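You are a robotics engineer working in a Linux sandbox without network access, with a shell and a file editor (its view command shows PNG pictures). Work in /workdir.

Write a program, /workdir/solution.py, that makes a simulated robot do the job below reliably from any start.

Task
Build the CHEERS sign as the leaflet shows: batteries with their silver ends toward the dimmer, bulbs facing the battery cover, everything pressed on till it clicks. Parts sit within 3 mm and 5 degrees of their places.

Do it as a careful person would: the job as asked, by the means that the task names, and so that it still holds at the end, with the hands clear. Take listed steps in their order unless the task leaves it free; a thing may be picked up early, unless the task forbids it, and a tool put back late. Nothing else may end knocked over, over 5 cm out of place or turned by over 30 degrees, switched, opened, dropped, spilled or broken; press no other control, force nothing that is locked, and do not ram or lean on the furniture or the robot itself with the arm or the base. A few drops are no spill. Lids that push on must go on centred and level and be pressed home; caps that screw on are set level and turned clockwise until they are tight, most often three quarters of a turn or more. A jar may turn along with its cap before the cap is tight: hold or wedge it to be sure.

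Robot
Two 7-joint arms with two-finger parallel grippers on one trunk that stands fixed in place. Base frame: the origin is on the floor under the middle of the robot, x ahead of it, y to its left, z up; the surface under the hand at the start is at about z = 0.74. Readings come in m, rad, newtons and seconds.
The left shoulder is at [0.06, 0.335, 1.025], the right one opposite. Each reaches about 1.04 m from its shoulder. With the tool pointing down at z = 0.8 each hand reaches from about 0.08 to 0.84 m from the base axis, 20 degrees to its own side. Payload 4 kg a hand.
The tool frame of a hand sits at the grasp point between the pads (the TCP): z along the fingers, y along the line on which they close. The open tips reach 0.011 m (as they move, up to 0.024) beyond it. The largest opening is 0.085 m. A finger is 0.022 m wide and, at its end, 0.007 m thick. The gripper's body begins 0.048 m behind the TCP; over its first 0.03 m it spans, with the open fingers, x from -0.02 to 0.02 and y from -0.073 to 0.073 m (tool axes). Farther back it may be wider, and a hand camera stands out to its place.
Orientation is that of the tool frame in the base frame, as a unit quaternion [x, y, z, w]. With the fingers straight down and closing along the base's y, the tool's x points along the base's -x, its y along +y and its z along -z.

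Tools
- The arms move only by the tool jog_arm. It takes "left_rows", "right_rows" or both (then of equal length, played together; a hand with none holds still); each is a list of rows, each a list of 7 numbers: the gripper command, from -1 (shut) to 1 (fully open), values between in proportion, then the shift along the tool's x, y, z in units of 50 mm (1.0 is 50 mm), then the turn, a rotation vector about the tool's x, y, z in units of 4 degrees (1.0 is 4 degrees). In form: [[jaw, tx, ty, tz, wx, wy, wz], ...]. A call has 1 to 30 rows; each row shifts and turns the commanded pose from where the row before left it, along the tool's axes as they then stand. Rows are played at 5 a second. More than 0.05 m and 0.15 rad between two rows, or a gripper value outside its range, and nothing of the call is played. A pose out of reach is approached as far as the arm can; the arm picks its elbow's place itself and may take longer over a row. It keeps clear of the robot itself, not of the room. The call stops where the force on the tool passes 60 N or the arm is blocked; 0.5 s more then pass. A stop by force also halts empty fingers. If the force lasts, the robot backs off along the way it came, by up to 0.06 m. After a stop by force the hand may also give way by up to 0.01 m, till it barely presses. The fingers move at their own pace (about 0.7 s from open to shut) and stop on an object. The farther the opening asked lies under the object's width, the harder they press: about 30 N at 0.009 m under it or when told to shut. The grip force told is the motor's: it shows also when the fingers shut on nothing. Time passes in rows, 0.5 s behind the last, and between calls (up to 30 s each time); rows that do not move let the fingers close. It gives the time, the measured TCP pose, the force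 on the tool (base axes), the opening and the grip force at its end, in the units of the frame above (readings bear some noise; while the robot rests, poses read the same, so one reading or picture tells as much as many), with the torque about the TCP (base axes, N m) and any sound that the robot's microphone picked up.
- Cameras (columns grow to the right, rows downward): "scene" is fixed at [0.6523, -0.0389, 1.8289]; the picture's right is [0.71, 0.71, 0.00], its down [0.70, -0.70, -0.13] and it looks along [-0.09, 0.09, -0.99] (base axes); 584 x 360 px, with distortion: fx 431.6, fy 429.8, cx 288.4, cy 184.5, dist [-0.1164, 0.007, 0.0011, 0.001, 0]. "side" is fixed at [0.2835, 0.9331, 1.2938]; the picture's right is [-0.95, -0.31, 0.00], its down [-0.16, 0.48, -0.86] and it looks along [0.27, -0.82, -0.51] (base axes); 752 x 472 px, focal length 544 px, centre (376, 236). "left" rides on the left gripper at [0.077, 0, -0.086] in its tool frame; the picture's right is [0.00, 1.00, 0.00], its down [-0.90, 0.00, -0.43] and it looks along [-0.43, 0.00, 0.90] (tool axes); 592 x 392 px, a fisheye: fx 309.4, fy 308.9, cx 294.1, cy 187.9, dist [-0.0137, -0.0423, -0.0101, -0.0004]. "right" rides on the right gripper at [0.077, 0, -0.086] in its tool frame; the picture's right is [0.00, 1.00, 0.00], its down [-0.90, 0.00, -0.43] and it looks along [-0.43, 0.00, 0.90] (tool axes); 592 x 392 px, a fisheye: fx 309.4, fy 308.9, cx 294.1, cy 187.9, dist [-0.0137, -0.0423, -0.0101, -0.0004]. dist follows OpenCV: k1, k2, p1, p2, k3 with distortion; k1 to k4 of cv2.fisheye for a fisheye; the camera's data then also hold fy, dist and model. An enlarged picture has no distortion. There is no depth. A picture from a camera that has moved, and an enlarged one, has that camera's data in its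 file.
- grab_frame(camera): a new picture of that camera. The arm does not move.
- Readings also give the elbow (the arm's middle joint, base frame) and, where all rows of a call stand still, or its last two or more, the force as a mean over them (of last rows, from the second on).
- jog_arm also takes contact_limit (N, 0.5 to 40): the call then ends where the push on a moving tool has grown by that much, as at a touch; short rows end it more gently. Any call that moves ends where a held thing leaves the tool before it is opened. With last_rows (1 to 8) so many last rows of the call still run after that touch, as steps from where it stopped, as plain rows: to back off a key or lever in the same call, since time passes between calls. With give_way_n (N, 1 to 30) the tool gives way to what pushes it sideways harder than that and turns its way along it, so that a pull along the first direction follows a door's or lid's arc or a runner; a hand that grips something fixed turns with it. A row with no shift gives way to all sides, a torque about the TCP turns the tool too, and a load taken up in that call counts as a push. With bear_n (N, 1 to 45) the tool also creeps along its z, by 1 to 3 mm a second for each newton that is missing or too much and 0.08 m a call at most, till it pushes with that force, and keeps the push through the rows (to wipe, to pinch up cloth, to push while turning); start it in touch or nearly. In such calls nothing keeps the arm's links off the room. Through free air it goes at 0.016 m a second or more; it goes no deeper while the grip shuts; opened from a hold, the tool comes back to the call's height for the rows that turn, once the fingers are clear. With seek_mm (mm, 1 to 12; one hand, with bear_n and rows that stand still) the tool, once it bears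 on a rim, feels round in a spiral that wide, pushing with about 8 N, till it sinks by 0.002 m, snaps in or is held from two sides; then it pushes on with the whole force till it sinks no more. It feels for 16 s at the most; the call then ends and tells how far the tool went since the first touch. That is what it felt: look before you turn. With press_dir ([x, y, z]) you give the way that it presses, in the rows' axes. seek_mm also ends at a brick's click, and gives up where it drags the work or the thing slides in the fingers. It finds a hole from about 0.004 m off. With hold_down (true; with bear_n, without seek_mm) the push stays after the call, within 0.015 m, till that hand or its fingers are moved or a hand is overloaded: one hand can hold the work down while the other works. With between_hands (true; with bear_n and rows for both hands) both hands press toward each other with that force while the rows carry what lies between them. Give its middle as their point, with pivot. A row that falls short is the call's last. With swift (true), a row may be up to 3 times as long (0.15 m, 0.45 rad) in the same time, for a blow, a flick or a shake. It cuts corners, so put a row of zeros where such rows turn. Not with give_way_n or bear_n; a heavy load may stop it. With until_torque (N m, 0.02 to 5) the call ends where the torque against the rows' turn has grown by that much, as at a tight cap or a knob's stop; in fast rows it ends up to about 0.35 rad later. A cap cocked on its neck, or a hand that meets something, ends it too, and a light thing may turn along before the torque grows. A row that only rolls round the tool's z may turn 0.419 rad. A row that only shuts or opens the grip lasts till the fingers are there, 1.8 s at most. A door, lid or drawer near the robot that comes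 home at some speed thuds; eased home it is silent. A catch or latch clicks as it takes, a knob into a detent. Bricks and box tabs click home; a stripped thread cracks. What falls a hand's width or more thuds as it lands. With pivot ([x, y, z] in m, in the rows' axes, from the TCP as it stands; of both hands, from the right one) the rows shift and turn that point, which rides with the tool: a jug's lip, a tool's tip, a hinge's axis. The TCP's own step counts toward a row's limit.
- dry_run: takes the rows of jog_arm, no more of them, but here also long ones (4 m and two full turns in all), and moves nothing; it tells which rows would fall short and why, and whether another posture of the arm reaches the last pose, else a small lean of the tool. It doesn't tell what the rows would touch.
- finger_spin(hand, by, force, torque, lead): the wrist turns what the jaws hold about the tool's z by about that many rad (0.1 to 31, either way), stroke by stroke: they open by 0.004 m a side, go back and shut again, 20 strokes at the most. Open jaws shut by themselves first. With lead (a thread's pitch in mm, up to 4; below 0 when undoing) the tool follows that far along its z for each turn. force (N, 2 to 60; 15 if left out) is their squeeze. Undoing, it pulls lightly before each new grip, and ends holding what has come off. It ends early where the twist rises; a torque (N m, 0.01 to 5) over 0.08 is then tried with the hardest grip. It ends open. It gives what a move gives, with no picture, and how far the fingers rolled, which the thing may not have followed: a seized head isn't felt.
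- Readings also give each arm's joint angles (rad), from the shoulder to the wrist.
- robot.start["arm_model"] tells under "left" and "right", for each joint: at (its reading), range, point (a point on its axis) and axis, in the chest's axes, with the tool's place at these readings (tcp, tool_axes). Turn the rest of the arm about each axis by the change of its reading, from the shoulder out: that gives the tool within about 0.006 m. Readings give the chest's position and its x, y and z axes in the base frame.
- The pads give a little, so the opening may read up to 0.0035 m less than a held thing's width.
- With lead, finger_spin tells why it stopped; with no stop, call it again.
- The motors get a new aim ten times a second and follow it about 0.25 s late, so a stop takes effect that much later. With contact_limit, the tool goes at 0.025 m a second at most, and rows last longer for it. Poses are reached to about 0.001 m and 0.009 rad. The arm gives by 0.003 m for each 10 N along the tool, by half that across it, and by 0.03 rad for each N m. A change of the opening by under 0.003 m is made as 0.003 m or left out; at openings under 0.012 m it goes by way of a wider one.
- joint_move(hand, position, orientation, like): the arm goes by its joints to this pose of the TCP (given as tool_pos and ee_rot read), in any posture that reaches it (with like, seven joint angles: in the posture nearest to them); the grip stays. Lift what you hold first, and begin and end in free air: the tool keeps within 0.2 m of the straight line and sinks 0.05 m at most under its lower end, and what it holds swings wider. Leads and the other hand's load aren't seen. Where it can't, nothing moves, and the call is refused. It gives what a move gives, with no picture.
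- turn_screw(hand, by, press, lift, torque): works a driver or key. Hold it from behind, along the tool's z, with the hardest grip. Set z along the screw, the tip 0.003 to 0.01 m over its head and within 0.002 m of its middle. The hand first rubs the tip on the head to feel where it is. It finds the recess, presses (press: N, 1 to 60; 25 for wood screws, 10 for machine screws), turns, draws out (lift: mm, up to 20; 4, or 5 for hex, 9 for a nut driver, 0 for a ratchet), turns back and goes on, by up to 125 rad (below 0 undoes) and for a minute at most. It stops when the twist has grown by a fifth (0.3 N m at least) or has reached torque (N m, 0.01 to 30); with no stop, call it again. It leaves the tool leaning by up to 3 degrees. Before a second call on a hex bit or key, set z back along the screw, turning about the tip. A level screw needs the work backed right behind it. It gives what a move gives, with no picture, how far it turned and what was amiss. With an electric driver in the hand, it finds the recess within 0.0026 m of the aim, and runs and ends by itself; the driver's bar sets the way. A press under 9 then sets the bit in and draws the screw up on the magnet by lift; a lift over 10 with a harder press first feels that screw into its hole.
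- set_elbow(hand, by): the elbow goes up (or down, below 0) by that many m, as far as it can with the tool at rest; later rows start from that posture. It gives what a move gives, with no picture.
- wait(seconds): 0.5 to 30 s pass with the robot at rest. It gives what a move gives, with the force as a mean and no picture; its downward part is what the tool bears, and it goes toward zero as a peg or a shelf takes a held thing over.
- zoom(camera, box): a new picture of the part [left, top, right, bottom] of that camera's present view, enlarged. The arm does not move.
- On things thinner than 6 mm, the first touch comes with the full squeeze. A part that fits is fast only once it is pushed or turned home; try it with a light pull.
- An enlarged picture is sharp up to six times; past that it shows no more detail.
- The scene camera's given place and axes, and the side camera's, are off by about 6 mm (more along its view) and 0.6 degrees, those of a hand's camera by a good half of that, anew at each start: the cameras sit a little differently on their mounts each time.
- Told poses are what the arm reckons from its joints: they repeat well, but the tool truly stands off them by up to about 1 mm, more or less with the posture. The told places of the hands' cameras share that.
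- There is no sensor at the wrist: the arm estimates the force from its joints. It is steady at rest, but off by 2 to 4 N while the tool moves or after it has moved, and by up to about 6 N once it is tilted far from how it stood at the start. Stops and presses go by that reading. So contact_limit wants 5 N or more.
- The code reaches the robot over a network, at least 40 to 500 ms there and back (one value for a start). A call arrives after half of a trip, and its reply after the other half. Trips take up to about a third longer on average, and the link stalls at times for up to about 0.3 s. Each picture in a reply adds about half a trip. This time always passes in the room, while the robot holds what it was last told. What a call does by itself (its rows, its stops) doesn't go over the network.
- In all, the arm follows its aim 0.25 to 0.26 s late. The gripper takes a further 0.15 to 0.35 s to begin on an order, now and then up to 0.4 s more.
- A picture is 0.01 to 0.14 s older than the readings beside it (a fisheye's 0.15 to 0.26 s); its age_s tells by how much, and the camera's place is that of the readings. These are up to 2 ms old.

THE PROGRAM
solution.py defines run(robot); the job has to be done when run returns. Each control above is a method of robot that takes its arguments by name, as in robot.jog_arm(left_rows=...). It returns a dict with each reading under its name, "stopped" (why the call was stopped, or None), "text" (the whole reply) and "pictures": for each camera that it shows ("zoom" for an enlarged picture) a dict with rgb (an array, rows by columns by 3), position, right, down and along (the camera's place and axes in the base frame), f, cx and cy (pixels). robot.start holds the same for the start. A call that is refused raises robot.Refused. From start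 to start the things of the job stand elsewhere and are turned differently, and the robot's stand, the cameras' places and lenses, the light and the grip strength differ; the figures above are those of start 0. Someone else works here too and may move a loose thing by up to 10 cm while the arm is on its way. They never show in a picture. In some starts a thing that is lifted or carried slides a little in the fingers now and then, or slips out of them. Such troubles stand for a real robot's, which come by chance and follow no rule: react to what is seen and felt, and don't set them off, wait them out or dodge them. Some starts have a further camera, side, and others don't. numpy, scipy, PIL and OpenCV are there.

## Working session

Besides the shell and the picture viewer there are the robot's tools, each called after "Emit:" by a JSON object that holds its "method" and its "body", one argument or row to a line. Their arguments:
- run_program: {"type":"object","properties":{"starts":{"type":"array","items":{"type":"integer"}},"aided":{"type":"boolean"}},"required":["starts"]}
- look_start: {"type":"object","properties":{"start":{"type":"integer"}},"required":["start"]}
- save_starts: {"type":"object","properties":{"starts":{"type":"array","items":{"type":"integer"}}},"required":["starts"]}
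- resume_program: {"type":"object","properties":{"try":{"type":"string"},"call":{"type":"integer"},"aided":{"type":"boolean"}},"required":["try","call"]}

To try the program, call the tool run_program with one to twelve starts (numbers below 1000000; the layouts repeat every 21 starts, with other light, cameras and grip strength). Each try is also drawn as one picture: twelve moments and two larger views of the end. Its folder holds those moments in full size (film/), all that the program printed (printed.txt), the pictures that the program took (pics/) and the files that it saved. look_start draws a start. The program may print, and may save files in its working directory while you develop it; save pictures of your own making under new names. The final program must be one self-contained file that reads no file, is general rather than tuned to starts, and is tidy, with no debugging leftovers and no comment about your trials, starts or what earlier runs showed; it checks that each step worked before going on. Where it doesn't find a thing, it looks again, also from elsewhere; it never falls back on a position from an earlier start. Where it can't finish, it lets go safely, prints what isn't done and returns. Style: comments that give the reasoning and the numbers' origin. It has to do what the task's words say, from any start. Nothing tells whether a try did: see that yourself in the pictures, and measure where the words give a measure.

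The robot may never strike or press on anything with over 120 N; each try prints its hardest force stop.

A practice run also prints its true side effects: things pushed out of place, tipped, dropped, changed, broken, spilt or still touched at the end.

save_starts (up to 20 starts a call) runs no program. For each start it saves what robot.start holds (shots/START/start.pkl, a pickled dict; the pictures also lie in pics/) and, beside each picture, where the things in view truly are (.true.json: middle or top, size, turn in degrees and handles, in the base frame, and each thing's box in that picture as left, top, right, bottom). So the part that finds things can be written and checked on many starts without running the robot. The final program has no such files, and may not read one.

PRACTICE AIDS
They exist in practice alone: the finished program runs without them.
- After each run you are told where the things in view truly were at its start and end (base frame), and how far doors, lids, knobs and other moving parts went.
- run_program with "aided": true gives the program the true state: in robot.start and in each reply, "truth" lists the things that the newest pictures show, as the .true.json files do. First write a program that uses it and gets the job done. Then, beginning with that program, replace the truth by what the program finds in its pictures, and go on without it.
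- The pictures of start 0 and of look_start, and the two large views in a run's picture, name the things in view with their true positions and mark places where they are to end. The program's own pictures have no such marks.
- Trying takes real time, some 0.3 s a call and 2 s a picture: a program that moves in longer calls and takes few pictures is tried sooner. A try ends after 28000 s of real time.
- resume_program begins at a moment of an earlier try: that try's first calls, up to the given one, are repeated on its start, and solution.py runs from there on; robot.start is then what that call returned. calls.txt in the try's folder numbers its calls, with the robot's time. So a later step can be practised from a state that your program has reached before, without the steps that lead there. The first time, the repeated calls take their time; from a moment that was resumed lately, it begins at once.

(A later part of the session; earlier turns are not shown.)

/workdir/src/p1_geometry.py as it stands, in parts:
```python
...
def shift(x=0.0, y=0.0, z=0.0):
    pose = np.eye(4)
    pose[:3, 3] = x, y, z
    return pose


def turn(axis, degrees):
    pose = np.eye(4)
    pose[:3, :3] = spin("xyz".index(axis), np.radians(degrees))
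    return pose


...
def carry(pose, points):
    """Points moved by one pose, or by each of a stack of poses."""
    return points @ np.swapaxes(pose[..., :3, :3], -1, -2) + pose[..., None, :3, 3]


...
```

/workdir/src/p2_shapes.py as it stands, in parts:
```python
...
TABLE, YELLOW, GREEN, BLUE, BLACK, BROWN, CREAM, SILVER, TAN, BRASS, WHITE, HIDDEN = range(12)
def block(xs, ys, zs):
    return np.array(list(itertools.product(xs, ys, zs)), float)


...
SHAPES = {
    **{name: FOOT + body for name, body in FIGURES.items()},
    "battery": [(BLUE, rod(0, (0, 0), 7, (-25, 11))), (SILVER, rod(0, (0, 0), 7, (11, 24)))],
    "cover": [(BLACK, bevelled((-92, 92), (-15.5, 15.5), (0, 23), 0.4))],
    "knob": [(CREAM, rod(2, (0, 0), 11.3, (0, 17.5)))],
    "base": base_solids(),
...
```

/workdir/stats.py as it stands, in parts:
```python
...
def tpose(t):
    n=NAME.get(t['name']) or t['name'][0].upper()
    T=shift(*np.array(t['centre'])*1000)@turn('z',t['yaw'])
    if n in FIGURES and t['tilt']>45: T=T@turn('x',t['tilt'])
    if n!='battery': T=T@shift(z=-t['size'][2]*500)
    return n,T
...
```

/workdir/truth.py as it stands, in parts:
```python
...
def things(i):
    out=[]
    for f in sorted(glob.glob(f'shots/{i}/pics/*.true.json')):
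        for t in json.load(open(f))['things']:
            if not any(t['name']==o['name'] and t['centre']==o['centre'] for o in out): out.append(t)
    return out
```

```bash
cd /workdir; cat src/exp_core.py; cat solution.py | tail -80; cat truth.py stats.py mont.py lib0.py
```

```text
import pickle
import cv2
import numpy as np
from scipy.spatial.transform import Rotation

def shift(x=0.0, y=0.0, z=0.0):
    T = np.eye(4); T[:3, 3] = x, y, z
    return T
def turn(axis, degrees):
    T = np.eye(4); T[:3, :3] = Rotation.from_euler(axis, degrees, degrees=True).as_matrix()
    return T
inv = np.linalg.inv
def apply(T, P): return P @ T[:3, :3].T + T[:3, 3]
def rotvec(T): return Rotation.from_matrix(T[:3, :3]).as_rotvec()
def wrap(a): return (a + np.pi) % (2 * np.pi) - np.pi
DOWN = turn('y', 180)
def down(p, yaw=0, pitch=0): return shift(*p) @ turn('z', yaw) @ turn('y', pitch) @ DOWN
SH = np.array([60., 330, 1025]); A1, A2, L1, L2, L3 = 11.8, -13.0, 420.8, 314.3, 309.5
LO = np.array([-3.054, -2.199, -3.054, 0.035, -3.054, -2.042, -3.054]); HI = -LO; HI[3] = 2.53
def rz(a):
    c, s, o = np.cos(a), np.sin(a), np.zeros_like(a)
    return np.stack([c, -s, o, s, c, o, o, o, o + 1], -1).reshape(*a.shape, 3, 3)
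def ry(a):
    c, s, o = np.cos(a), np.sin(a), np.zeros_like(a)
    return np.stack([c, o, s, o, o + 1, o, -s, o, c], -1).reshape(*a.shape, 3, 3)
class Arm:
    def __init__(s, robot, side):
        s.robot, s.side = robot, side
        s.M = np.diag([1., 1 if side == 'left' else -1, 1, 1]); s.jaw = 1.0
        s.read(robot.start)
    def read(s, o):
        s.o = o
        s.T = shift(*1000 * np.array(o[s.side + '_tool_pos'])); s.T[:3, :3] = Rotation.from_quat(o[s.side + '_ee_rot']).as_matrix()
        s.q = np.array(o[s.side + '_joint angles']); s.width = 1000 * o[s.side + '_width']; s.F = np.array(o[s.side + '_wrist_force'])
        return o
    def fk(s, q):
        q = np.atleast_2d(q).T
        R2 = rz(-q[0]) @ ry(q[1]); R4 = R2 @ rz(q[2]) @ ry(q[3]); R = R4 @ rz(q[4]) @ ry(q[5]) @ rz(q[6] + np.pi)
        e = SH + R2 @ [0, A1, L1]; w = e + R4 @ [0, A2, L2]
        T = np.tile(np.eye(4), (len(e), 1, 1)); T[:, :3, :3] = R; T[:, :3, 3] = w + L3 * R[:, :, 2]
        return s.M @ T @ s.M, e @ s.M[:3, :3], w @ s.M[:3, :3]
    def ik(s, T, sw=np.linspace(-1.2, 1.2, 13)):
        T = s.M @ T @ s.M
        d = T[:3, 3] - L3 * T[:3, 2] - SH
        A, B = 2 * L1 * L2, 2 * A1 * L2 * np.sin(sw)
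        C = d @ d - A1**2 - A2**2 - L1**2 - L2**2 - 2 * A1 * A2 * np.cos(sw)
        with np.errstate(invalid='ignore'):
            q4 = np.arctan2(B, A) + np.arccos(C / np.hypot(A, B))
            v = (rz(sw) @ ry(q4)) @ [0, A2, L2] + [0, A1, L1]
            q2 = np.arccos(d[2] / np.hypot(v[:, 0], v[:, 2])) - np.arctan2(v[:, 0], v[:, 2])
        u = np.einsum('nij,nj->ni', ry(q2), v)
        t1 = np.arctan2(d[1], d[0]) - np.arctan2(u[:, 1], u[:, 0])
        W = (rz(t1) @ ry(q2) @ rz(sw) @ ry(q4)).transpose(0, 2, 1) @ T[:3, :3]
        q5, q6, q7 = np.arctan2(W[:, 1, 2], W[:, 0, 2]), np.arccos(np.clip(W[:, 2, 2], -1, 1)), np.arctan2(W[:, 2, 1], -W[:, 2, 0]) - np.pi
        Q = wrap(np.r_[np.c_[-t1, q2, sw, q4, q5, q6, q7], np.c_[-t1, q2, sw, q4, q5 + np.pi, -q6, q7 + np.pi]])
        return Q[((Q > LO + 0.12) & (Q < HI - 0.12)).all(1)]
    def best(s, T):
        Q = s.ik(T)
        return Q[np.argmin(Q[:, 2]**2 + 0.3 * Q[:, 4]**2 + 0.2 * Q[:, 6]**2)] if len(Q) else None
    def jm(s, T, q=None):
        q = s.best(T) if q is None else q
        if q is None: print('NO IK', T[:3, 3]); return None
        Ts = s.fk(np.linspace(s.q, q, 30))[0][:, :3, 3]
        a, b = Ts[0], Ts[-1]; t = np.clip((Ts - a) @ (b - a) / max((b - a) @ (b - a), 1), 0, 1)
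        info = 'dev %.0f sink %.0f' % (np.linalg.norm(Ts - a - t[:, None] * (b - a), axis=1).max(), min(a[2], b[2]) - Ts[:, 2].min())
        t0 = s.o['time_s']; dq = abs(q - s.q).max()
        try:
            s.read(s.robot.joint_move(hand=s.side, position=(T[:3, 3] / 1000).tolist(), orientation=Rotation.from_matrix(T[:3, :3]).as_quat().tolist(), like=q.tolist()))
        except s.robot.Refused as e:
            print('REFUSED', info, e); return None
        print('jm', info, 'dt %.1f dqmax %.2f' % (s.o['time_s'] - t0, dq), 'dq', np.round(s.q - q, 2), s.err(T), s.o['stopped'])
        return s.o
    def err(s, T): return 'err %s %s' % (np.round(s.T[:3, 3] - T[:3, 3], 1), np.round(np.degrees(rotvec(s.T @ inv(T))), 2))
    def jog(s, T, step=30., still=0, **kw):
        D = inv(s.T) @ T; rv = rotvec(D)
        n = int(min(30 - still, max(1, np.ceil(np.linalg.norm(D[:3, 3]) / step), np.ceil(np.linalg.norm(rv) / 0.1))))
        rows = [[s.jaw, *Rotation.from_rotvec(-rv * i / n).apply(D[:3, 3]) / n / 50, *np.degrees(rv) / n / 4] for i in range(n)]
        rows += [[s.jaw, 0, 0, 0, 0, 0, 0]] * still
        s.read(s.robot.jog_arm(**{s.side + '_rows': np.array(rows).tolist()}, **kw))
        print('jog', np.round(T[:3, 3], 1), s.err(T), s.F, 'w', s.width, s.o['stopped'], s.o.get('sound'))
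        return s.o
    def still(s, n, **kw):
        s.read(s.robot.jog_arm(**{s.side + '_rows': [[s.jaw, 0, 0, 0, 0, 0, 0]] * n}, **kw)); return s.o
    def grip(s, mm):
        s.jaw = float(np.clip(mm / 42.5 - 1, -1, 1)); s.still(1)
        print('grip', mm, s.width, s.o[s.side + '_finger_force'], s.F)
    def shot(s, name, half=125, cy=170):
        o = s.robot.zoom(camera=s.side, box=[294 - half, cy - half, 294 + half, cy + half]) if half else s.robot.grab_frame(camera=s.side)
        c = o['pictures']['zoom' if half else s.side]
        cv2.imwrite(name + '.png', c['rgb'][:, :, ::-1]); pickle.dump(o, open(name + '.pkl', 'wb'))
        return c
def aim(P, yaw, pitch, dist):
    T = down((0, 0, 0), yaw, pitch)
    return shift(*np.array(P) - T[:3, :3] @ (np.array([77, 0, -86]) + dist * np.array([-0.43, 0, 0.903]))) @ T
        q = s.best(T) if q is None else q
        if q is None: print('NO IK', T[:3, 3]); return None
        Ts = s.fk(np.linspace(s.q, q, 30))[0][:, :3, 3]
        a, b = Ts[0], Ts[-1]; t = np.clip((Ts - a) @ (b - a) / max((b - a) @ (b - a), 1), 0, 1)
        info = 'dev %.0f sink %.0f' % (np.linalg.norm(Ts - a - t[:, None] * (b - a), axis=1).max(), min(a[2], b[2]) - Ts[:, 2].min())
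        t0 = s.o['time_s']; dq = abs(q - s.q).max()
        try:
            s.read(s.robot.joint_move(hand=s.side, position=(T[:3, 3] / 1000).tolist(), orientation=Rotation.from_matrix(T[:3, :3]).as_quat().tolist(), like=q.tolist()))
        except s.robot.Refused as e:
            print('REFUSED', info, e); return None
        print('jm', info, 'dt %.1f dqmax %.2f' % (s.o['time_s'] - t0, dq), 'dq', np.round(s.q - q, 2), s.err(T), s.o['stopped'])
        return s.o
    def err(s, T): return 'err %s %s' % (np.round(s.T[:3, 3] - T[:3, 3], 1), np.round(np.degrees(rotvec(s.T @ inv(T))), 2))
    def jog(s, T, step=30., still=0, **kw):
        D = inv(s.T) @ T; rv = rotvec(D)
        n = int(min(30 - still, max(1, np.ceil(np.linalg.norm(D[:3, 3]) / step), np.ceil(np.linalg.norm(rv) / 0.1))))
        rows = [[s.jaw, *Rotation.from_rotvec(-rv * i / n).apply(D[:3, 3]) / n / 50, *np.degrees(rv) / n / 4] for i in range(n)]
        rows += [[s.jaw, 0, 0, 0, 0, 0, 0]] * still
        s.read(s.robot.jog_arm(**{s.side + '_rows': np.array(rows).tolist()}, **kw))
        print('jog', np.round(T[:3, 3], 1), s.err(T), s.F, 'w', s.width, s.o['stopped'], s.o.get('sound'))
        return s.o
    def still(s, n, **kw):
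        s.read(s.robot.jog_arm(**{s.side + '_rows': [[s.jaw, 0, 0, 0, 0, 0, 0]] * n}, **kw)); return s.o
    def grip(s, mm):
        s.jaw = float(np.clip(mm / 42.5 - 1, -1, 1)); s.still(1)
        print('grip', mm, s.width, s.o[s.side + '_finger_force'], s.F)
    def shot(s, name, half=125, cy=170):
        o = s.robot.zoom(camera=s.side, box=[294 - half, cy - half, 294 + half, cy + half]) if half else s.robot.grab_frame(camera=s.side)
        c = o['pictures']['zoom' if half else s.side]
        cv2.imwrite(name + '.png', c['rgb'][:, :, ::-1]); pickle.dump(o, open(name + '.pkl', 'wb'))
        return c
def aim(P, yaw, pitch, dist):
    T = down((0, 0, 0), yaw, pitch)
    return shift(*np.array(P) - T[:3, :3] @ (np.array([77, 0, -86]) + dist * np.array([-0.43, 0, 0.903]))) @ T
def tip(w): return np.sqrt(59.3**2-(w/2-5)**2)-35
def tr(o,name):
    for t in o['truth']['things'] if isinstance(o['truth'],dict) else o['truth']:
        if t['name'].startswith(name): print('   T',t['name'],t['centre'],t['yaw'],t['tilt'],t['foot_top_z'])
def extra(A):
    print('   |',' / '.join(l for l in A.o['text'].split('\n') if not l.startswith(('left_','right_','chest','left j','right j'))))
def up(T,h): return shift(0,0,h)@T
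def pick(A,G,w,wo):
    A.jaw=wo/42.5-1
    A.jog(up(A.T,max(0,900-A.T[2,3])))
    A.jm(up(G,90)); A.jog(up(G,15)); A.jog(G,5,contact_limit=8); A.grip(0); A.jog(up(A.T,110))
def put(A,G,h,wo,n,seek=3):
    A.jm(up(G,60)); A.jog(up(G,h)); A.jog(up(G,h),still=2); A.shot('pre'+n,160,230)
    A.jog(up(G,-1),2,contact_limit=6); extra(A)
    A.still(10,bear_n=25,seek_mm=seek); print('   seek',A.err(G),A.F,A.width); extra(A)
    A.still(3); print('   after',A.err(G),A.F,A.width)
    A.grip(wo); A.jog(up(G,70)); A.shot('post'+n,125,170)
def run(robot):
    L,R=Arm(robot,'left'),Arm(robot,'right')
    R.jm(down((330,-380,1000),20))
    B=shift(555.2,148.25,740)@turn('z',-90); off=np.array([0.2,-1.75,0])
    for i,(p,a) in enumerate([((438,148),-66),((577,435),123),((633,60),-111)]):
        pick(L,down(np.r_[p,741.5+tip(14)]+off,a+180),14,26)
        put(L,B@down((-101+58*i,-24,31.5+tip(14)),180),14,22,f'b{i}')
    tr(robot.grab_frame(camera='left'),'batt')
    pick(L,down(np.r_[729,32,746+tip(31)]+off,100,-8),31,50)
    put(L,B@down((-43,-24,32+tip(31)),180,-8),23,45,'c')
    tr(robot.grab_frame(camera='left'),'battery c')
    pick(L,down(np.r_[463,76,744+tip(23)]+off,90),23,40)
    put(L,B@down((130,-24,30+tip(23)),180),15,36,'k')
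    tr(robot.grab_frame(camera='left'),'dim')
    S=shift(*np.r_[423,298,751]+off)@turn('z',-56)@turn('x',92)@shift(0,0,-38)
    phi=33
    g=shift(0,-10+11*np.sin(np.radians(phi)),1.5+11*np.cos(np.radians(phi)))@turn('x',phi)@turn('x',90)@turn('z',90)@shift(0,0,-tip(47))
    print(g.round(2))
    pick(L,S@g,47,62)
    P=shift(380,120,740)
    L.jm(up(P@g,60)); L.shot('held',160,230); L.jog(up(P@g,6)); L.jog(up(P@g,-2),2,contact_limit=5); extra(L)
    L.grip(62); L.jog(L.T@shift(0,0,-50)); L.jog(up(L.T,80))
    tr(robot.grab_frame(camera='left'),'s let')
    g=down((0,0,76-28+tip(18)),0)
    L.jaw=0; L.jm(up(P@g,90)); L.shot('stand',125,170)
    pick(L,P@g,18,40); L.shot('heldS',160,230)
    put(L,B@shift(135,27,26)@turn('z',0)@down((0,0,76-28+tip(18)),0),14,36,'s')
    tr(robot.grab_frame(camera='left'),'s let')
    L.jm(aim([582,15,800],0,-35,200)); L.shot('front',80,170)
import json,glob,numpy as np
def things(i):
    out=[]
    for f in sorted(glob.glob(f'shots/{i}/pics/*.true.json')):
        for t in json.load(open(f))['things']:
            if not any(t['name']==o['name'] and t['centre']==o['centre'] for o in out): out.append(t)
    return out
exec(open('src/p1_geometry.py').read()+open('src/p2_shapes.py').read())
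import pickle,json
from lib0 import project
NAME={'battery':'battery','battery cover':'cover','dimmer knob':'knob','shamrock':'shamrock','sign base':'base','cell rest':'rest'}
def tpose(t):
    n=NAME.get(t['name']) or t['name'][0].upper()
    T=shift(*np.array(t['centre'])*1000)@turn('z',t['yaw'])
    if n in FIGURES and t['tilt']>45: T=T@turn('x',t['tilt'])
    if n!='battery': T=T@shift(z=-t['size'][2]*500)
    return n,T
if __name__=='__main__':
  np.set_printoptions(precision=2,suppress=True,linewidth=150)
  res={}
  for i in range(20):
    s=pickle.load(open(f'shots/{i}/start.pkl','rb'))
    for cam in('left','right'):
        c=s['pictures'][cam]; rgb=c['rgb'].astype(np.float32)
        px=rgb.reshape(-1,3); l=px.mean(1); ok=(px.max(1)-px.min(1))<0.3*px.max(1)
        hi=np.percentile(l[ok],90); w=np.median(px[ok&(l>0.75*hi)],0)
        lab=np.zeros(rgb.shape[:2],np.uint8)
        for t in sorted(json.load(open(f'shots/{i}/pics/000_{cam}.true.json'))['things'],key=lambda t:t['name']!='sign base'):
            if t['name']=='leaflet': continue
            n,T=tpose(t)
            for col,V in SHAPES[n]:
                cv2.fillConvexPoly(lab,cv2.convexHull(project(c,carry(T,V)/1000).round().astype(np.int32)),col)
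        lab[232:]=0; lab[:,:90]=0; lab[:,500:]=0
        res.setdefault('w',[]).append(w)
        for col in range(1,10):
            m=cv2.erode((lab==col).astype(np.uint8),np.ones((5,5)))>0
            if m.sum()>12: res.setdefault(col,[]).append(np.median(rgb[m]/w,0))
  for k,v in res.items():
    v=np.array(v); print(k,len(v),'med',np.median(v,0),'lo',np.percentile(v,5,0),'hi',np.percentile(v,95,0),' g/r',np.percentile(v[:,1]/v[:,0],[3,50,97]),' b/g',np.percentile(v[:,2]/v[:,1],[3,50,97]))
import sys,cv2,numpy as np
out,cols,w=sys.argv[1],int(sys.argv[2]),int(sys.argv[3])
ims=[]
for f in sys.argv[4:]:
    rot=f.endswith('@'); f=f.rstrip('@')
    im=cv2.imread(f)
    if rot: im=im[::-1,::-1]
    im=cv2.resize(im,(w,int(im.shape[0]*w/im.shape[1])),interpolation=cv2.INTER_AREA if im.shape[1]>w else cv2.INTER_CUBIC)
    cv2.putText(im,f.split('/')[-1][:-4],(3,14),0,0.45,(0,255,255),1)
    ims.append(im)
h=max(i.shape[0] for i in ims)
ims=[np.pad(i,((0,h-i.shape[0]),(0,0),(0,0))) for i in ims]
while len(ims)%cols: ims.append(np.zeros_like(ims[0]))
cv2.imwrite(out,np.vstack([np.hstack(ims[r:r+cols]) for r in range(0,len(ims),cols)]))
import numpy as np, cv2, pickle
from scipy.spatial.transform import Rotation as Rot

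class Arm:
    def __init__(s, robot, side, st):
        s.r=robot; s.side=side
        s.p=np.array(st[side+'_tool_pos']); s.R=Rot.from_quat(st[side+'_ee_rot']).as_matrix(); s.jaw=1
    def rows(s,p,R,step=0.04,ast=0.12):
        rv=Rot.from_matrix(s.R.T@R).as_rotvec()
        n=int(max(1,np.ceil(np.linalg.norm(p-s.p)/step),np.ceil(np.linalg.norm(rv)/ast)))
        rows=[];Rc=s.R.copy()
        for i in range(n):
            d=Rc.T@((p-s.p)/n)
            rows.append([s.jaw,*(d/0.05),*(rv/n/np.radians(4))])
            Rc=Rc@Rot.from_rotvec(rv/n).as_matrix()
        return [[float(x) for x in r] for r in rows]
    def go(s,p,R,step=0.04,**kw):
        p=np.array(p,float)
        rows=s.rows(p,R,step)+[[s.jaw,0,0,0,0,0,0]]*2
        while rows:
            o=s.r.jog_arm(**{s.side+'_rows':rows[:30]},**kw); rows=rows[30:]
        s.p=p;s.R=R
        e=Rot.from_matrix(R.T@Rot.from_quat(o[s.side+'_ee_rot']).as_matrix()).as_rotvec()
        print('go',p,'err',np.round((np.array(o[s.side+'_tool_pos'])-p)*1000,1),np.round(np.degrees(e),2),o['stopped'],o[s.side+'_wrist_force'],o[s.side+'_width'])
        return o
def down(yaw=0,pitch=0):
    return Rot.from_euler('z',yaw,degrees=True).as_matrix()@Rot.from_euler('y',pitch,degrees=True).as_matrix()@np.diag([-1.,1,-1])
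def save(n,o,c):
    cv2.imwrite(n+'.png',o['pictures'][c]['rgb'][:,:,::-1])
    pickle.dump(o,open(n+'.pkl','wb'))
def project(c,P):
    d=np.atleast_2d(P)-c['position']
    x,y,z=d@c['right'],d@c['down'],d@c['along']
    if c.get('model')=='fisheye':
        r=np.hypot(x,y); th=np.arctan2(r,z); k=c['dist']
        td=th*(1+k[0]*th**2+k[1]*th**4+k[2]*th**6+k[3]*th**8)
        s=td/np.maximum(r,1e-9); x,y=x*s,y*s
    else:
        x,y=x/z,y/z
        if c.get('model')=='radial':
            k=c['dist']; r2=x*x+y*y; s=1+k[0]*r2+k[1]*r2**2+k[4]*r2**3
            x,y=x*s+2*k[2]*x*y+k[3]*(r2+2*x*x),y*s+k[2]*(r2+2*y*y)+2*k[3]*x*y
    return np.stack([c['f']*x+c['cx'],c.get('fy',c['f'])*y+c['cy']],-1)
def zoom_at(robot,cam,c,P,half,name):
    u,v=project(c,np.array(P))[0]
    H,W=c['rgb'].shape[:2]
    b=[int(max(0,u-half)),int(max(0,v-half)),int(min(W,u+half)),int(min(H,v+half))]
    o=robot.zoom(camera=cam,box=b); save(name,o,'zoom'); return o
```

```bash
cd /workdir; cat runs/006_start0/printed.txt | cut -c1-220 | head -150; ls runs/006_start0 runs/006_start0/film
```

```text
jm dev 18 sink 11 dt 15.4 dqmax 5.10 dq [-0.09  0.   -0.08 -0.   -0.    0.    0.  ] err [-0.1  0.1  0. ] [0.11 0.02 0.04] None
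jog [ 437.7  140.5 1060.4] err [0.  0.  0.1] [0. 0. 0.] [0.9 2.9 0. ] w 25.9 None None
jm dev 18 sink 0 dt 5.9 dqmax 1.74 dq [-0.03  0.   -0.04 -0.    0.03  0.01 -0.03] err [-0.1  0.3  0.1] [ 0.12  0.19 -0.08] None
jog [438.2 146.2 780.8] err [-0.2 -0.3 -0.4] [-0.1   0.06 -0.08] [-0.5  3.5  1.8] w 25.9 None None
jog [438.2 146.2 765.8] err [ 0.2 -0.3  0.4] [-0.22 -0.13 -0.08] [-0.4  1.   0.4] w 25.9 None None
grip 0 14.0 30.3 [1.1 1.9 3.2]
jog [438.7 146.  876.3] err [0.  0.6 0. ] [-0.    0.    0.06] [ 1.7 -0.6 -1.1] w 14.0 None None
jm dev 6 sink 0 dt 2.5 dqmax 0.59 dq [-0. -0. -0. -0. -0.  0.  0.] err [ 0.2 -0.   0.4] [-0.16 -0.   -0.  ] None
jog [531.2 249.2 809.8] err [-0.6  0.5 -0.7] [-0.   -0.    0.16] [ 0.6  1.8 -0.9] w 14.0 None None
jog [531.2 249.2 809.8] err [0.5 0.  0. ] [-0.16 -0.    0.16] [ 0.4  4.  -0.3] w 14.0 None None
jog [531.2 249.2 794.8] err [ 0.1 -0.2  6.6] [-0.16 -0.   -0.  ] [-0.5  2.6  0.6] w 14.0 stopped in row 7 (left hand): the force on the tool changed by as much as was asked; the commanded pose now lies on the row's line,
   | time_s: 34.9 / stopped in row 7 (left hand): the force on the tool changed by as much as was asked; the commanded pose now lies on the row's line, as far along as the tool got
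   seek err [-0.2 -0.2 -1.3] [-0.08 -0.08 -0.16] [1.3 1.2 1.4] 14.0
   | time_s: 38.1 / the left tool went since the first touch: [-0.0002, -0.0001, -0.0057] / heard: snap / stopped in row 10 (left hand): it sank and bears again, or is held from two sides; the commanded pose is now the m
   after err [-0.2 -0.2 -1.3] [-0.   -0.16 -0.16] [0.9 1.1 2. ] 14.0
grip 22 22.4 0.1 [0.  0.8 0.5]
jog [531.2 249.2 865.8] err [-0.3 -0.2  0.3] [-0.08 -0.08 -0.08] [-0.3  3.3  1.6] w 22.4 None None
jog [530.9 249.1 900. ] err [ 0.1  0.  -0.3] [-0.   -0.   -0.08] [1.8 0.4 0.1] w 25.5 None None
jm dev 8 sink 0 dt 9.7 dqmax 3.10 dq [ 0.01  0.    0.02  0.   -0.01  0.    0.01] err [-0.2  0.4 -0.2] [ 0.21  0.15 -0.23] None
jog [577.2 433.2 780.8] err [ 0.5 -0.7  0.1] [-0.26  0.01  0.13] [0.5 3.3 0.4] w 25.5 None None
jog [577.2 433.2 765.8] err [-0.2 -0.6 -0.7] [-0.26  0.01  0.13] [0.4 1.7 0.1] w 25.5 None None
grip 0 14.0 29.2 [0.3 2.6 1.5]
jog [577.4 433.1 876.2] err [-0.5 -0.8  0.3] [-0.05  0.16 -0.  ] [1.1 3.  1.4] w 14.0 None None
jm dev 12 sink 0 dt 9.3 dqmax 2.96 dq [-0.01  0.   -0.02  0.    0.01 -0.   -0.02] err [-0.5  0.2 -0.3] [ 0.08 -0.08  0.16] None
jog [531.2 191.2 809.8] err [ 0.3 -0.   0.3] [-0.32  0.16 -0.16] [-1.9  3.7  4. ] w 14.0 None None
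jog [531.2 191.2 809.8] err [ 0.  -0.4  0.4] [-0.   -0.16 -0.16] [-0.2  3.4  1.4] w 14.0 None None
jog [531.2 191.2 794.8] err [-0.1 -0.4 14.9] [ 0.08 -0.24 -0.16] [-0.5  2.6  0.6] w 14.0 stopped in row 3 (left hand): the force on the tool changed by as much as was asked; the commanded pose now lies on the row's line,
   | time_s: 71.5 / stopped in row 3 (left hand): the force on the tool changed by as much as was asked; the commanded pose now lies on the row's line, as far along as the tool got
   seek err [-1.2 -0.2  2.8] [-1.3  -0.49 -0.65] [0.5 1.6 1.4] 13.6
   | time_s: 77.0 / the left tool went since the first touch: [-0.0017, 0.0002, -0.0107] / stopped in row 10 (left hand): it sank and bears again, or is held from two sides; the commanded pose is now the measured one
   after err [-1.  -0.2  2.8] [-1.3  -0.65 -0.65] [0.1 2.3 0.7] 13.6
grip 22 22.4 0.0 [-0.2  2.1  0.5]
jog [531.2 191.2 865.8] err [ 0.4  0.5 -0.1] [-0.16 -0.16 -0.08] [-0.4  1.9  2.1] w 22.4 None None
jog [531.6 191.7 900. ] err [ 0.3 -0.3 -0.4] [0. 0. 0.] [ 0.1  2.3 -0.2] w 26.200000000000003 None None
jm dev 11 sink 0 dt 2.3 dqmax 0.59 dq [-0.01  0.   -0.02 -0.    0.02  0.   -0.01] err [-0.2 -0.2 -0.6] [-0.06  0.09 -0.1 ] None
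jog [633.2  58.2 780.8] err [0.2 0.4 0.7] [-0.06  0.09 -0.03] [1.4 1.9 0.4] w 26.200000000000003 None None
jog [633.2  58.2 765.8] err [1.  0.2 4.1] [-0.09 -0.06 -0.03] [1.5 1.  2.5] w 26.200000000000003 stopped in row 4 (left hand): the force on the tool changed by as much as was asked; the commanded pose now lies on the row
grip 0 14.0 30.1 [-0.6  2.7  0.7]
jog [634.   58.5 879.4] err [-1.   0.  -0.3] [-0.16  0.03 -0.  ] [-0.6  2.7  0.5] w 14.0 None None
jm dev 3 sink 0 dt 2.3 dqmax 0.60 dq [ 0.   -0.    0.01 -0.   -0.01  0.    0.01] err [0.5 0.6 0.5] [-0.08  0.08 -0.08] None
jog [531.2 133.2 809.8] err [-0.4 -0.8 -1.1] [-0.    0.16 -0.16] [-0.6  0.6  2.8] w 14.0 None None
jog [531.2 133.2 809.8] err [ 0.  -0.   0.1] [ 0.32 -0.16  0.4 ] [0.7 1.9 0.7] w 14.0 None None
jog [531.2 133.2 794.8] err [0.1 0.5 8.4] [-0.   -0.16 -0.  ] [ 2.5  0.5 -0.2] w 14.0 stopped in row 7 (left hand): the force on the tool changed by as much as was asked; the commanded pose now lies on the row's line, as
   | time_s: 96.8 / stopped in row 7 (left hand): the force on the tool changed by as much as was asked; the commanded pose now lies on the row's line, as far along as the tool got
   seek err [-0.1  0.5  3.6] [0.08 0.08 0.16] [-1.3  2.5  1.4] 14.0
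   | time_s: 99.5 / the left tool went since the first touch: [0.0, 0.0, -0.0028] / heard: snap / stopped in row 10 (left hand): it sank and bears again, or is held from two sides; the commanded pose is now the measured 
   after err [-0.1  0.5  3.6] [0.08 0.08 0.16] [-1.6  2.5  2.1] 14.0
grip 22 21.7 0.1 [-0.7  2.7  0.8]
jog [531.2 133.2 865.8] err [-0.4 -0.7  0.7] [ 0.08 -0.41  0.16] [ 2.1  2.3 -0.6] w 21.7 None None
   T battery [0.531, 0.135, 0.777] -90.0 1 [0.77, 0.784]
   T battery [0.53, 0.19, 0.784] -91.0 24 [0.768, 0.8]
   T battery [0.531, 0.251, 0.777] -90.0 0 [0.77, 0.784]
   T battery cover [0.729, 0.032, 0.751] 100.0 0 [0.74, 0.763]
jog [530.8 132.6 900. ] err [ 0.1  0.5 -0.2] [-0.  0. -0.] [-0.4  2.4  0.2] w 49.7 None None
NO IK [729.2         30.25       859.36300198]
jog [729.2  30.2 784.4] err [-20.4  10.1  10.5] [-1.06 -0.33 -0.83] [1.4 0.2 0.8] w 49.7 None None
jog [729.2  30.2 769.4] err [-19.3   9.2  22.3] [-0.69 -0.79 -0.78] [0.9 0.8 1.3] w 49.7 None None
grip 0 0.0 24.3 [0.8 0.8 1.2]
jog [709.9  39.7 901.6] err [ -2.    0.7 -73.7] [-0.14 -0.33 -0.11] [0.9 1.8 0.6] w 0.0 None None
jm dev 28 sink 0 dt 4.7 dqmax 1.55 dq [-0.01 -0.   -0.02  0.    0.01 -0.   -0.01] err [-0.1  0.1  0.1] [-0.05 -0.16 -0.01] None
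jog [531.2 191.2 818.4] err [0.1 0.1 0.1] [-0.05 -0.   -0.  ] [0.9 3.4 2.3] w 0.0 None None
jog [531.2 191.2 818.4] err [-0.1  0.2  0.1] [-0.05 -0.01  0.08] [1.1 3.4 1.6] w 0.0 None None
jog [531.2 191.2 794.4] err [-0.1  0.1 24.1] [-0.05 -0.   -0.  ] [-0.2  3.6  1. ] w 0.0 stopped in row 3 (left hand): the force on the tool changed by as much as was asked; the commanded pose now lies on the row's line, 
   | time_s: 121.3 / stopped in row 3 (left hand): the force on the tool changed by as much as was asked; the commanded pose now lies on the row's line, as far along as the tool got
   seek err [ 4.9 -0.4 23. ] [ 0.19 -0.09  0.16] [ 0.6  5.5 11.7] 0.0
   | time_s: 138.6 / the left tool went since the first touch: [0.0046, -0.0003, -0.0001]
   after err [ 4.9 -0.4 23. ] [ 0.19 -0.09  0.16] [ 0.4  5.3 11.7] 0.0
grip 45 45.1 0.0 [0.6 2.8 0.7]
jog [531.2 191.2 865.4] err [-2.2 -1.2 -4.1] [-0.22  0.19 -0.39] [-1.3  2.7 -0.5] w 45.1 None None
   T battery cover [0.729, 0.032, 0.751] 100.0 0 [0.74, 0.763]
jog [529. 190. 900.] err [ 0.1 -0.9  0.5] [0.08 0.08 0.01] [1.8 1.2 1.5] w 40.300000000000004 None None
jm dev 5 sink 0 dt 1.5 dqmax 0.24 dq [ 0.01 -0.    0.    0.    0.   -0.   -0.  ] err [-0.4 -0.8  0.1] [ 0.08 -0.24 -0.16] None
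jog [463.2  74.2 782.9] err [ 0.3  0.3 -0.2] [ 0.24  0.08 -0.16] [-1.1  3.1  1.3] w 40.300000000000004 None None
jog [463.2  74.2 767.9] err [-0.4  0.6  0.3] [-0.24  0.41  0.49] [0.2 2.1 1.6] w 40.300000000000004 None None
grip 0 22.4 29.6 [0.3 2.1 1.7]
jog [462.7  74.8 878.4] err [-0.3 -0.2  0.2] [-0.08 -0.24  0.  ] [-0.6  0.8 -0.5] w 22.4 None None
jm dev 2 sink 0 dt 1.6 dqmax 0.32 dq [-0.01  0.   -0.02 -0.01  0.02  0.01 -0.01] err [ 0.4 -0.6  0.2] [ 0.16  0.   -0.16] None
jog [531.2  18.2 808.9] err [-0.4  0.8 -0.2] [-0.   -0.16 -0.  ] [ 1.4  1.2 -0.1] w 22.4 None None
jog [531.2  18.2 808.9] err [ 0.   0.2 -0.1] [-0.   -0.16 -0.16] [1.3 2.  1. ] w 22.4 None None
jog [531.2  18.2 792.9] err [ 0.  -0.2  2.7] [-0.08  0.24  0.32] [-1.3  3.4  5.8] w 22.4 None None
   | time_s: 157.2
   seek err [-4.   1.2  0.5] [-1.05 -1.22  0.32] [0.2 0.6 1.2] 22.4
   | time_s: 164.5 / the left tool went since the first touch: [-0.0041, 0.0011, -0.0015] / heard: snap / stopped in row 10 (left hand): it sank and bears again, or is held from two sides; the commanded pose is now the m
   after err [-4.   1.2  0.5] [-1.05 -1.22  0.32] [-0.1  0.5  1.6] 22.4
grip 36 35.7 0.0 [-0.8  0.8  2.1]
jog [531.2  18.2 863.9] err [ 0.2 -0.1 -0. ] [-0.08 -0.24 -0.  ] [-0.1  3.2  1. ] w 35.7 None None
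   T dimmer knob [0.528, 0.021, 0.775] 168.0 0 [0.766, 0.784]
[[ 0.   -1.    0.    0.  ]
 [-0.54 -0.   -0.84 13.89]
 [ 0.84  0.   -0.54 22.35]
 [ 0.    0.    0.    1.  ]]
jog [531.4  18.2 900. ] err [ 0.1 -0.2 -0.4] [-0. -0. -0.] [ 0.4  0.7 -0.2] w 62.6 None None
jm dev 43 sink 24 dt 5.4 dqmax 1.57 dq [ 0.01 -0.03  0.04  0.   -0.   -0.05 -0.  ] err [-0.9  0.1  0.2] [-0.09 -0.08 -0.02] None
jog [435.8 304.7 780.4] err [ 0.6  0.4 -0.8] [-0.01 -0.09  0.15] [-2.5  0.7 -0.4] w 62.6 None None
jog [435.8 304.7 765.4] err [-0.1 -0.5  1. ] [ 0.2   0.24 -0.  ] [ 0.1  0.  -0.3] w 62.6 None None
grip 0 47.300000000000004 29.8 [-1.4  0.3 -0.7]
jog [435.6 304.4 876.5] err [ 0.   0.4 -0.4] [-0.23 -0.03 -0.44] [0.4 0.  0. ] w 47.300000000000004 None None
REFUSED dev 81 sink 70 it found no way there; nothing moved
jog [380.  133.9 768.3] err [ 0.9  0.4 -0.3] [-0.12 -0.28  0.15] [ 2.1  3.3 -1.7] w 47.300000000000004 None None
jog [380.  133.9 760.3] err [-0.1 -0.4  2.7] [-0.01  0.33  0.1 ] [ 1.4  1.4 -2.1] w 47.300000000000004 stopped in row 4 (left hand): the force on the tool changed by as much as was asked; the commanded pose now lies on t
   | time_s: 187.4 / stopped in row 4 (left hand): the force on the tool changed by as much as was asked; the commanded pose now lies on the row's line, as far along as the tool got
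grip 62 62.300000000000004 0.1 [ 1.1  1.3 -2.8]
jog [379.9 175.4 790.2] err [0.9 0.4 0.2] [-0.04  0.04  0.07] [ 2.5  1.9 -2.3] w 62.300000000000004 None None
jog [380.8 175.8 870.4] err [-1.  -0.6 -0.1] [ 0.26 -0.04 -0.07] [ 3.1  3.1 -2.4] w 62.300000000000004 None None
   T s letter [0.38, 0.118, 0.778] 1.0 0 [0.74, 0.816]
jm dev 127 sink 102 dt 6.2 dqmax 1.64 dq [-0.04  0.   -0.05 -0.    0.02  0.   -0.02] err [ 0.3  0.3 -0.2] [ 0.   -0.11 -0.34] None
jog [380.3 120.3 902. ] err [0.  0.1 0. ] [-0.   -0.    0.11] [1.2 2.7 0.2] w 40.300000000000004 None None
jm dev 0 sink 0 dt 0.8 dqmax 0.05 dq [-0.04  0.   -0.05 -0.    0.02  0.   -0.02] err [ 0.3  0.4 -0.3] [ 0.   -0.11 -0.23] None
jog [380.  120.  827.2] err [-0.8  0.1  0. ] [0.11 0.11 0.23] [ 1.2  2.2 -0.9] w 40.300000000000004 None None
jog [380.  120.  812.2] err [-0.4 -0.3 -0.4] [0.11 0.11 0.11] [-0.1  3.4  1.1] w 40.300000000000004 None None
grip 0 17.5 30.5 [-0.6  1.5  1.1]
jog [380.5 119.4 921.9] err [-0.4  0.7  1.4] [-0.11 -0.11  0.  ] [1.3 1.5 0.9] w 17.5 None None
jm dev 8 sink 0 dt 13.9 dqmax 4.48 dq [ 0.01  0.    0.02 -0.   -0.02  0.    0.02] err [ 0.3 -0.3 -0.1] [-0.08  0.08 -0.16] None
jog [582.2  13.2 852.2] err [-0.6  0.2 -0.2] [ 0.16 -0.16  0.32] [-0.7  2.   0.2] w 17.5 None None
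jog [582.2  13.2 852.2] err [0.5 0.5 0.4] [ 0.16 -0.   -0.32] [ 0.   4.5 -1. ] w 17.5 None None
jog [582.2  13.2 837.2] err [-0.1 -0.1 10.4] [ 0.16 -0.   -0.32] [ 1.8  1.6 -0.3] w 17.5 stopped in row 6 (left hand): the force on the tool changed by as much as was asked; the commanded pose now lies on the row's line,
   | time_s: 223.1 / stopped in row 6 (left hand): the force on the tool changed by as much as was asked; the commanded pose now lies on the row's line, as far along as the tool got
   seek err [-4.3  1.2 -0.3] [-0.08  0.24 -0.32] [0.1 0.8 2.2] 17.5
   | time_s: 228.4 / the left tool went since the first touch: [-0.005, 0.0012, -0.0099] / heard: snap / stopped in row 10 (left hand): it sank and bears again, or is held from two sides; the commanded pose is now the me
   after err [-4.3  1.2 -0.3] [-0.08  0.24 -0.32] [0.1 1.1 1.8] 17.5
grip 36 36.0 0.0 [0.6 1.3 1.9]
jog [582.2  13.2 908.2] err [ 0.4  0.5 -0.4] [-0.16  0.16  0.16] [-0.6  2.3  0.3] w 36.0 None None
   T s letter [0.579, 0.015, 0.804] -90.0 0 [0.766, 0.842]
jm dev 69 sink 0 dt 10.7 dqmax 3.31 dq [ 0.01 -0.    0.01  0.   -0.   -0.    0.  ] err [-0.7 -0.1  0.3] [ 0.   -0.17  0.  ] None
runs/006_start0:
calls.txt
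film
film.png
front.pkl
front.png
held.pkl
held.png
heldS.pkl
heldS.png
pics
postb0.pkl
postb0.png
postb1.pkl
postb1.png
postb2.pkl
postb2.png
postc.pkl
postc.png
postk.pkl
postk.png
posts.pkl
posts.png
preb0.pkl
preb0.png
preb1.pkl
preb1.png
preb2.pkl
preb2.png
prec.pkl
prec.png
prek.pkl
prek.png
pres.pkl
pres.png
printed.txt
solution.py
stand.pkl
stand.png

runs/006_start0/film:
00_0s.png
01_23s.png
02_41s.png
03_59s.png
04_77s.png
05_87s.png
06_108s.png
07_139s.png
08_155s.png
09_175s.png
10_219s.png
11_243s.png
```

View /workdir/start0/pics/000_side.png

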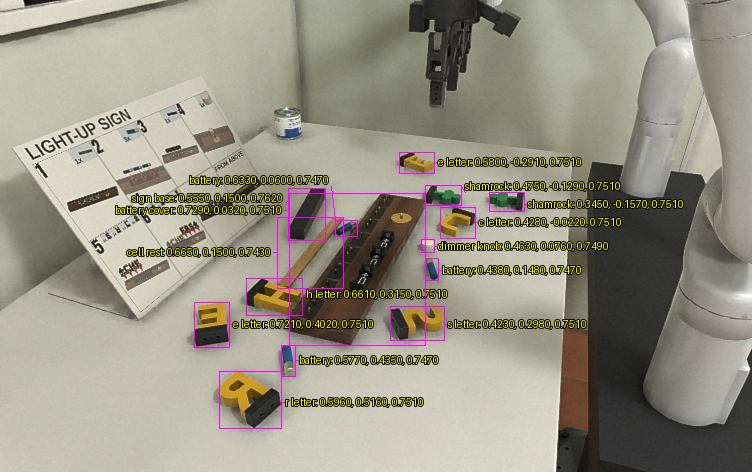

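View /workdir/start0/pics/000_scene.png

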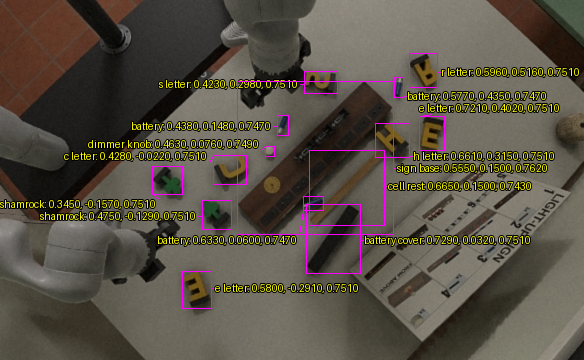

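```bash
cd /workdir; cat > lay.py <<'E'
from stats import *
from truth import things
ims=[]
COL={YELLOW:(0,200,255),GREEN:(60,180,60),BLUE:(200,80,40),BLACK:(30,30,30),BROWN:(50,80,120),CREAM:(255,255,255),SILVER:(170,170,170),TAN:(120,170,220),BRASS:(60,180,230),HIDDEN:(90,90,90)}
for i in range(20):
    im=np.full((380,620,3),205,np.uint8)
    f=lambda P:np.c_[(760-P[:,1])/2,(1000-P[:,0])/2].round().astype(np.int32)
    for t in sorted(things(i),key=lambda t:t['name'] not in('sign base','cell rest')):
        if t['name']=='leaflet':
            T=shift(*np.array(t['centre'])*1000)@turn('z',t['yaw']); s=np.array(t['size'])*500
            cv2.polylines(im,[cv2.convexHull(f(carry(T,block((-s[0],s[0]),(-s[1],s[1]),(0,)))))],True,(0,0,255)); continue
        n,T=tpose(t)
        for col,V in SHAPES[n]: cv2.fillConvexPoly(im,cv2.convexHull(f(carry(T,V))),COL[col])
    for sy in(330,-330): cv2.circle(im,tuple(f(np.array([[60,sy]]))[0].tolist()),725//2,(255,0,255))
    cv2.putText(im,str(i),(5,20),0,0.7,(0,0,0),2); ims.append(im)
for k in range(2): cv2.imwrite(f'v/lay{k}.png',np.vstack([np.hstack(ims[10*k+2*r:10*k+2*r+2]) for r in range(5)]))
E
python lay.py; cat shots/5/pics/000_scene.true.json | head -60
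```

```text
{"time_s": 0.0, "things": [{"name": "battery", "centre": [0.756, 0.255, 0.747], "size": [0.05, 0.014, 0.014], "yaw": -1.0, "tilt": 0, "foot_top_z": [0.74, 0.754], "box": [201, 174, 213, 191]}, {"name": "battery", "centre": [0.75, 0.18, 0.754], "size": [0.05, 0.014, 0.014], "yaw": 4.0, "tilt": 0, "foot_top_z": [0.746, 0.761], "box": [224, 163, 238, 179]}, {"name": "battery", "centre": [0.752, 0.342, 0.747], "size": [0.05, 0.014, 0.014], "yaw": -23.0, "tilt": 0, "foot_top_z": [0.74, 0.754], "box": [178, 190, 184, 207]}, {"name": "battery cover", "centre": [0.824, 0.102, 0.751], "size": [0.184, 0.031, 0.023], "yaw": -89.0, "tilt": 0, "foot_top_z": [0.74, 0.763], "box": [212, 116, 273, 158]}, {"name": "dimmer knob", "centre": [0.813, 0.332, 0.749], "size": [0.023, 0.023, 0.018], "yaw": -68.0, "tilt": 0, "foot_top_z": [0.74, 0.757], "box": [170, 175, 179, 184]}, {"name": "shamrock", "centre": [0.704, -0.217, 0.751], "size": [0.047, 0.023, 0.073], "yaw": 0.0, "tilt": 92, "foot_top_z": [0.738, 0.763], "box": [342, 110, 368, 132]}, {"name": "c letter", "centre": [0.708, -0.31, 0.751], "size": [0.047, 0.023, 0.076], "yaw": 100.0, "tilt": 92, "foot_top_z": [0.738, 0.763], "box": [369, 92, 398, 119]}, {"name": "h letter", "centre": [0.83, 0.404, 0.751], "size": [0.047, 0.023, 0.076], "yaw": 91.0, "tilt": 92, "foot_top_z": [0.738, 0.763], "box": [137, 170, 163, 202]}, {"name": "e letter", "centre": [0.496, 0.166, 0.751], "size": [0.047, 0.023, 0.076], "yaw": 1.0, "tilt": 92, "foot_top_z": [0.738, 0.763], "box": [263, 232, 295, 261]}, {"name": "e letter", "centre": [0.49, 0.053, 0.751], "size": [0.047, 0.023, 0.076], "yaw": 71.0, "tilt": 92, "foot_top_z": [0.738, 0.763], "box": [306, 212, 327, 243]}, {"name": "r letter", "centre": [0.624, 0.399, 0.751], "size": [0.047, 0.023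, 0.076], "yaw": -105.0, "tilt": 92, "foot_top_z": [0.738, 0.763], "box": [171, 232, 193, 263]}, {"name": "s letter", "centre": [0.759, 0.512, 0.751], "size": [0.047, 0.023, 0.076], "yaw": 42.0, "tilt": 92, "foot_top_z": [0.738, 0.763], "box": [113, 211, 138, 241]}, {"name": "shamrock", "centre": [0.462, -0.263, 0.751], "size": [0.047, 0.023, 0.073], "yaw": 26.0, "tilt": 92, "foot_top_z": [0.738, 0.763], "box": [401, 169, 424, 196]}]}
```

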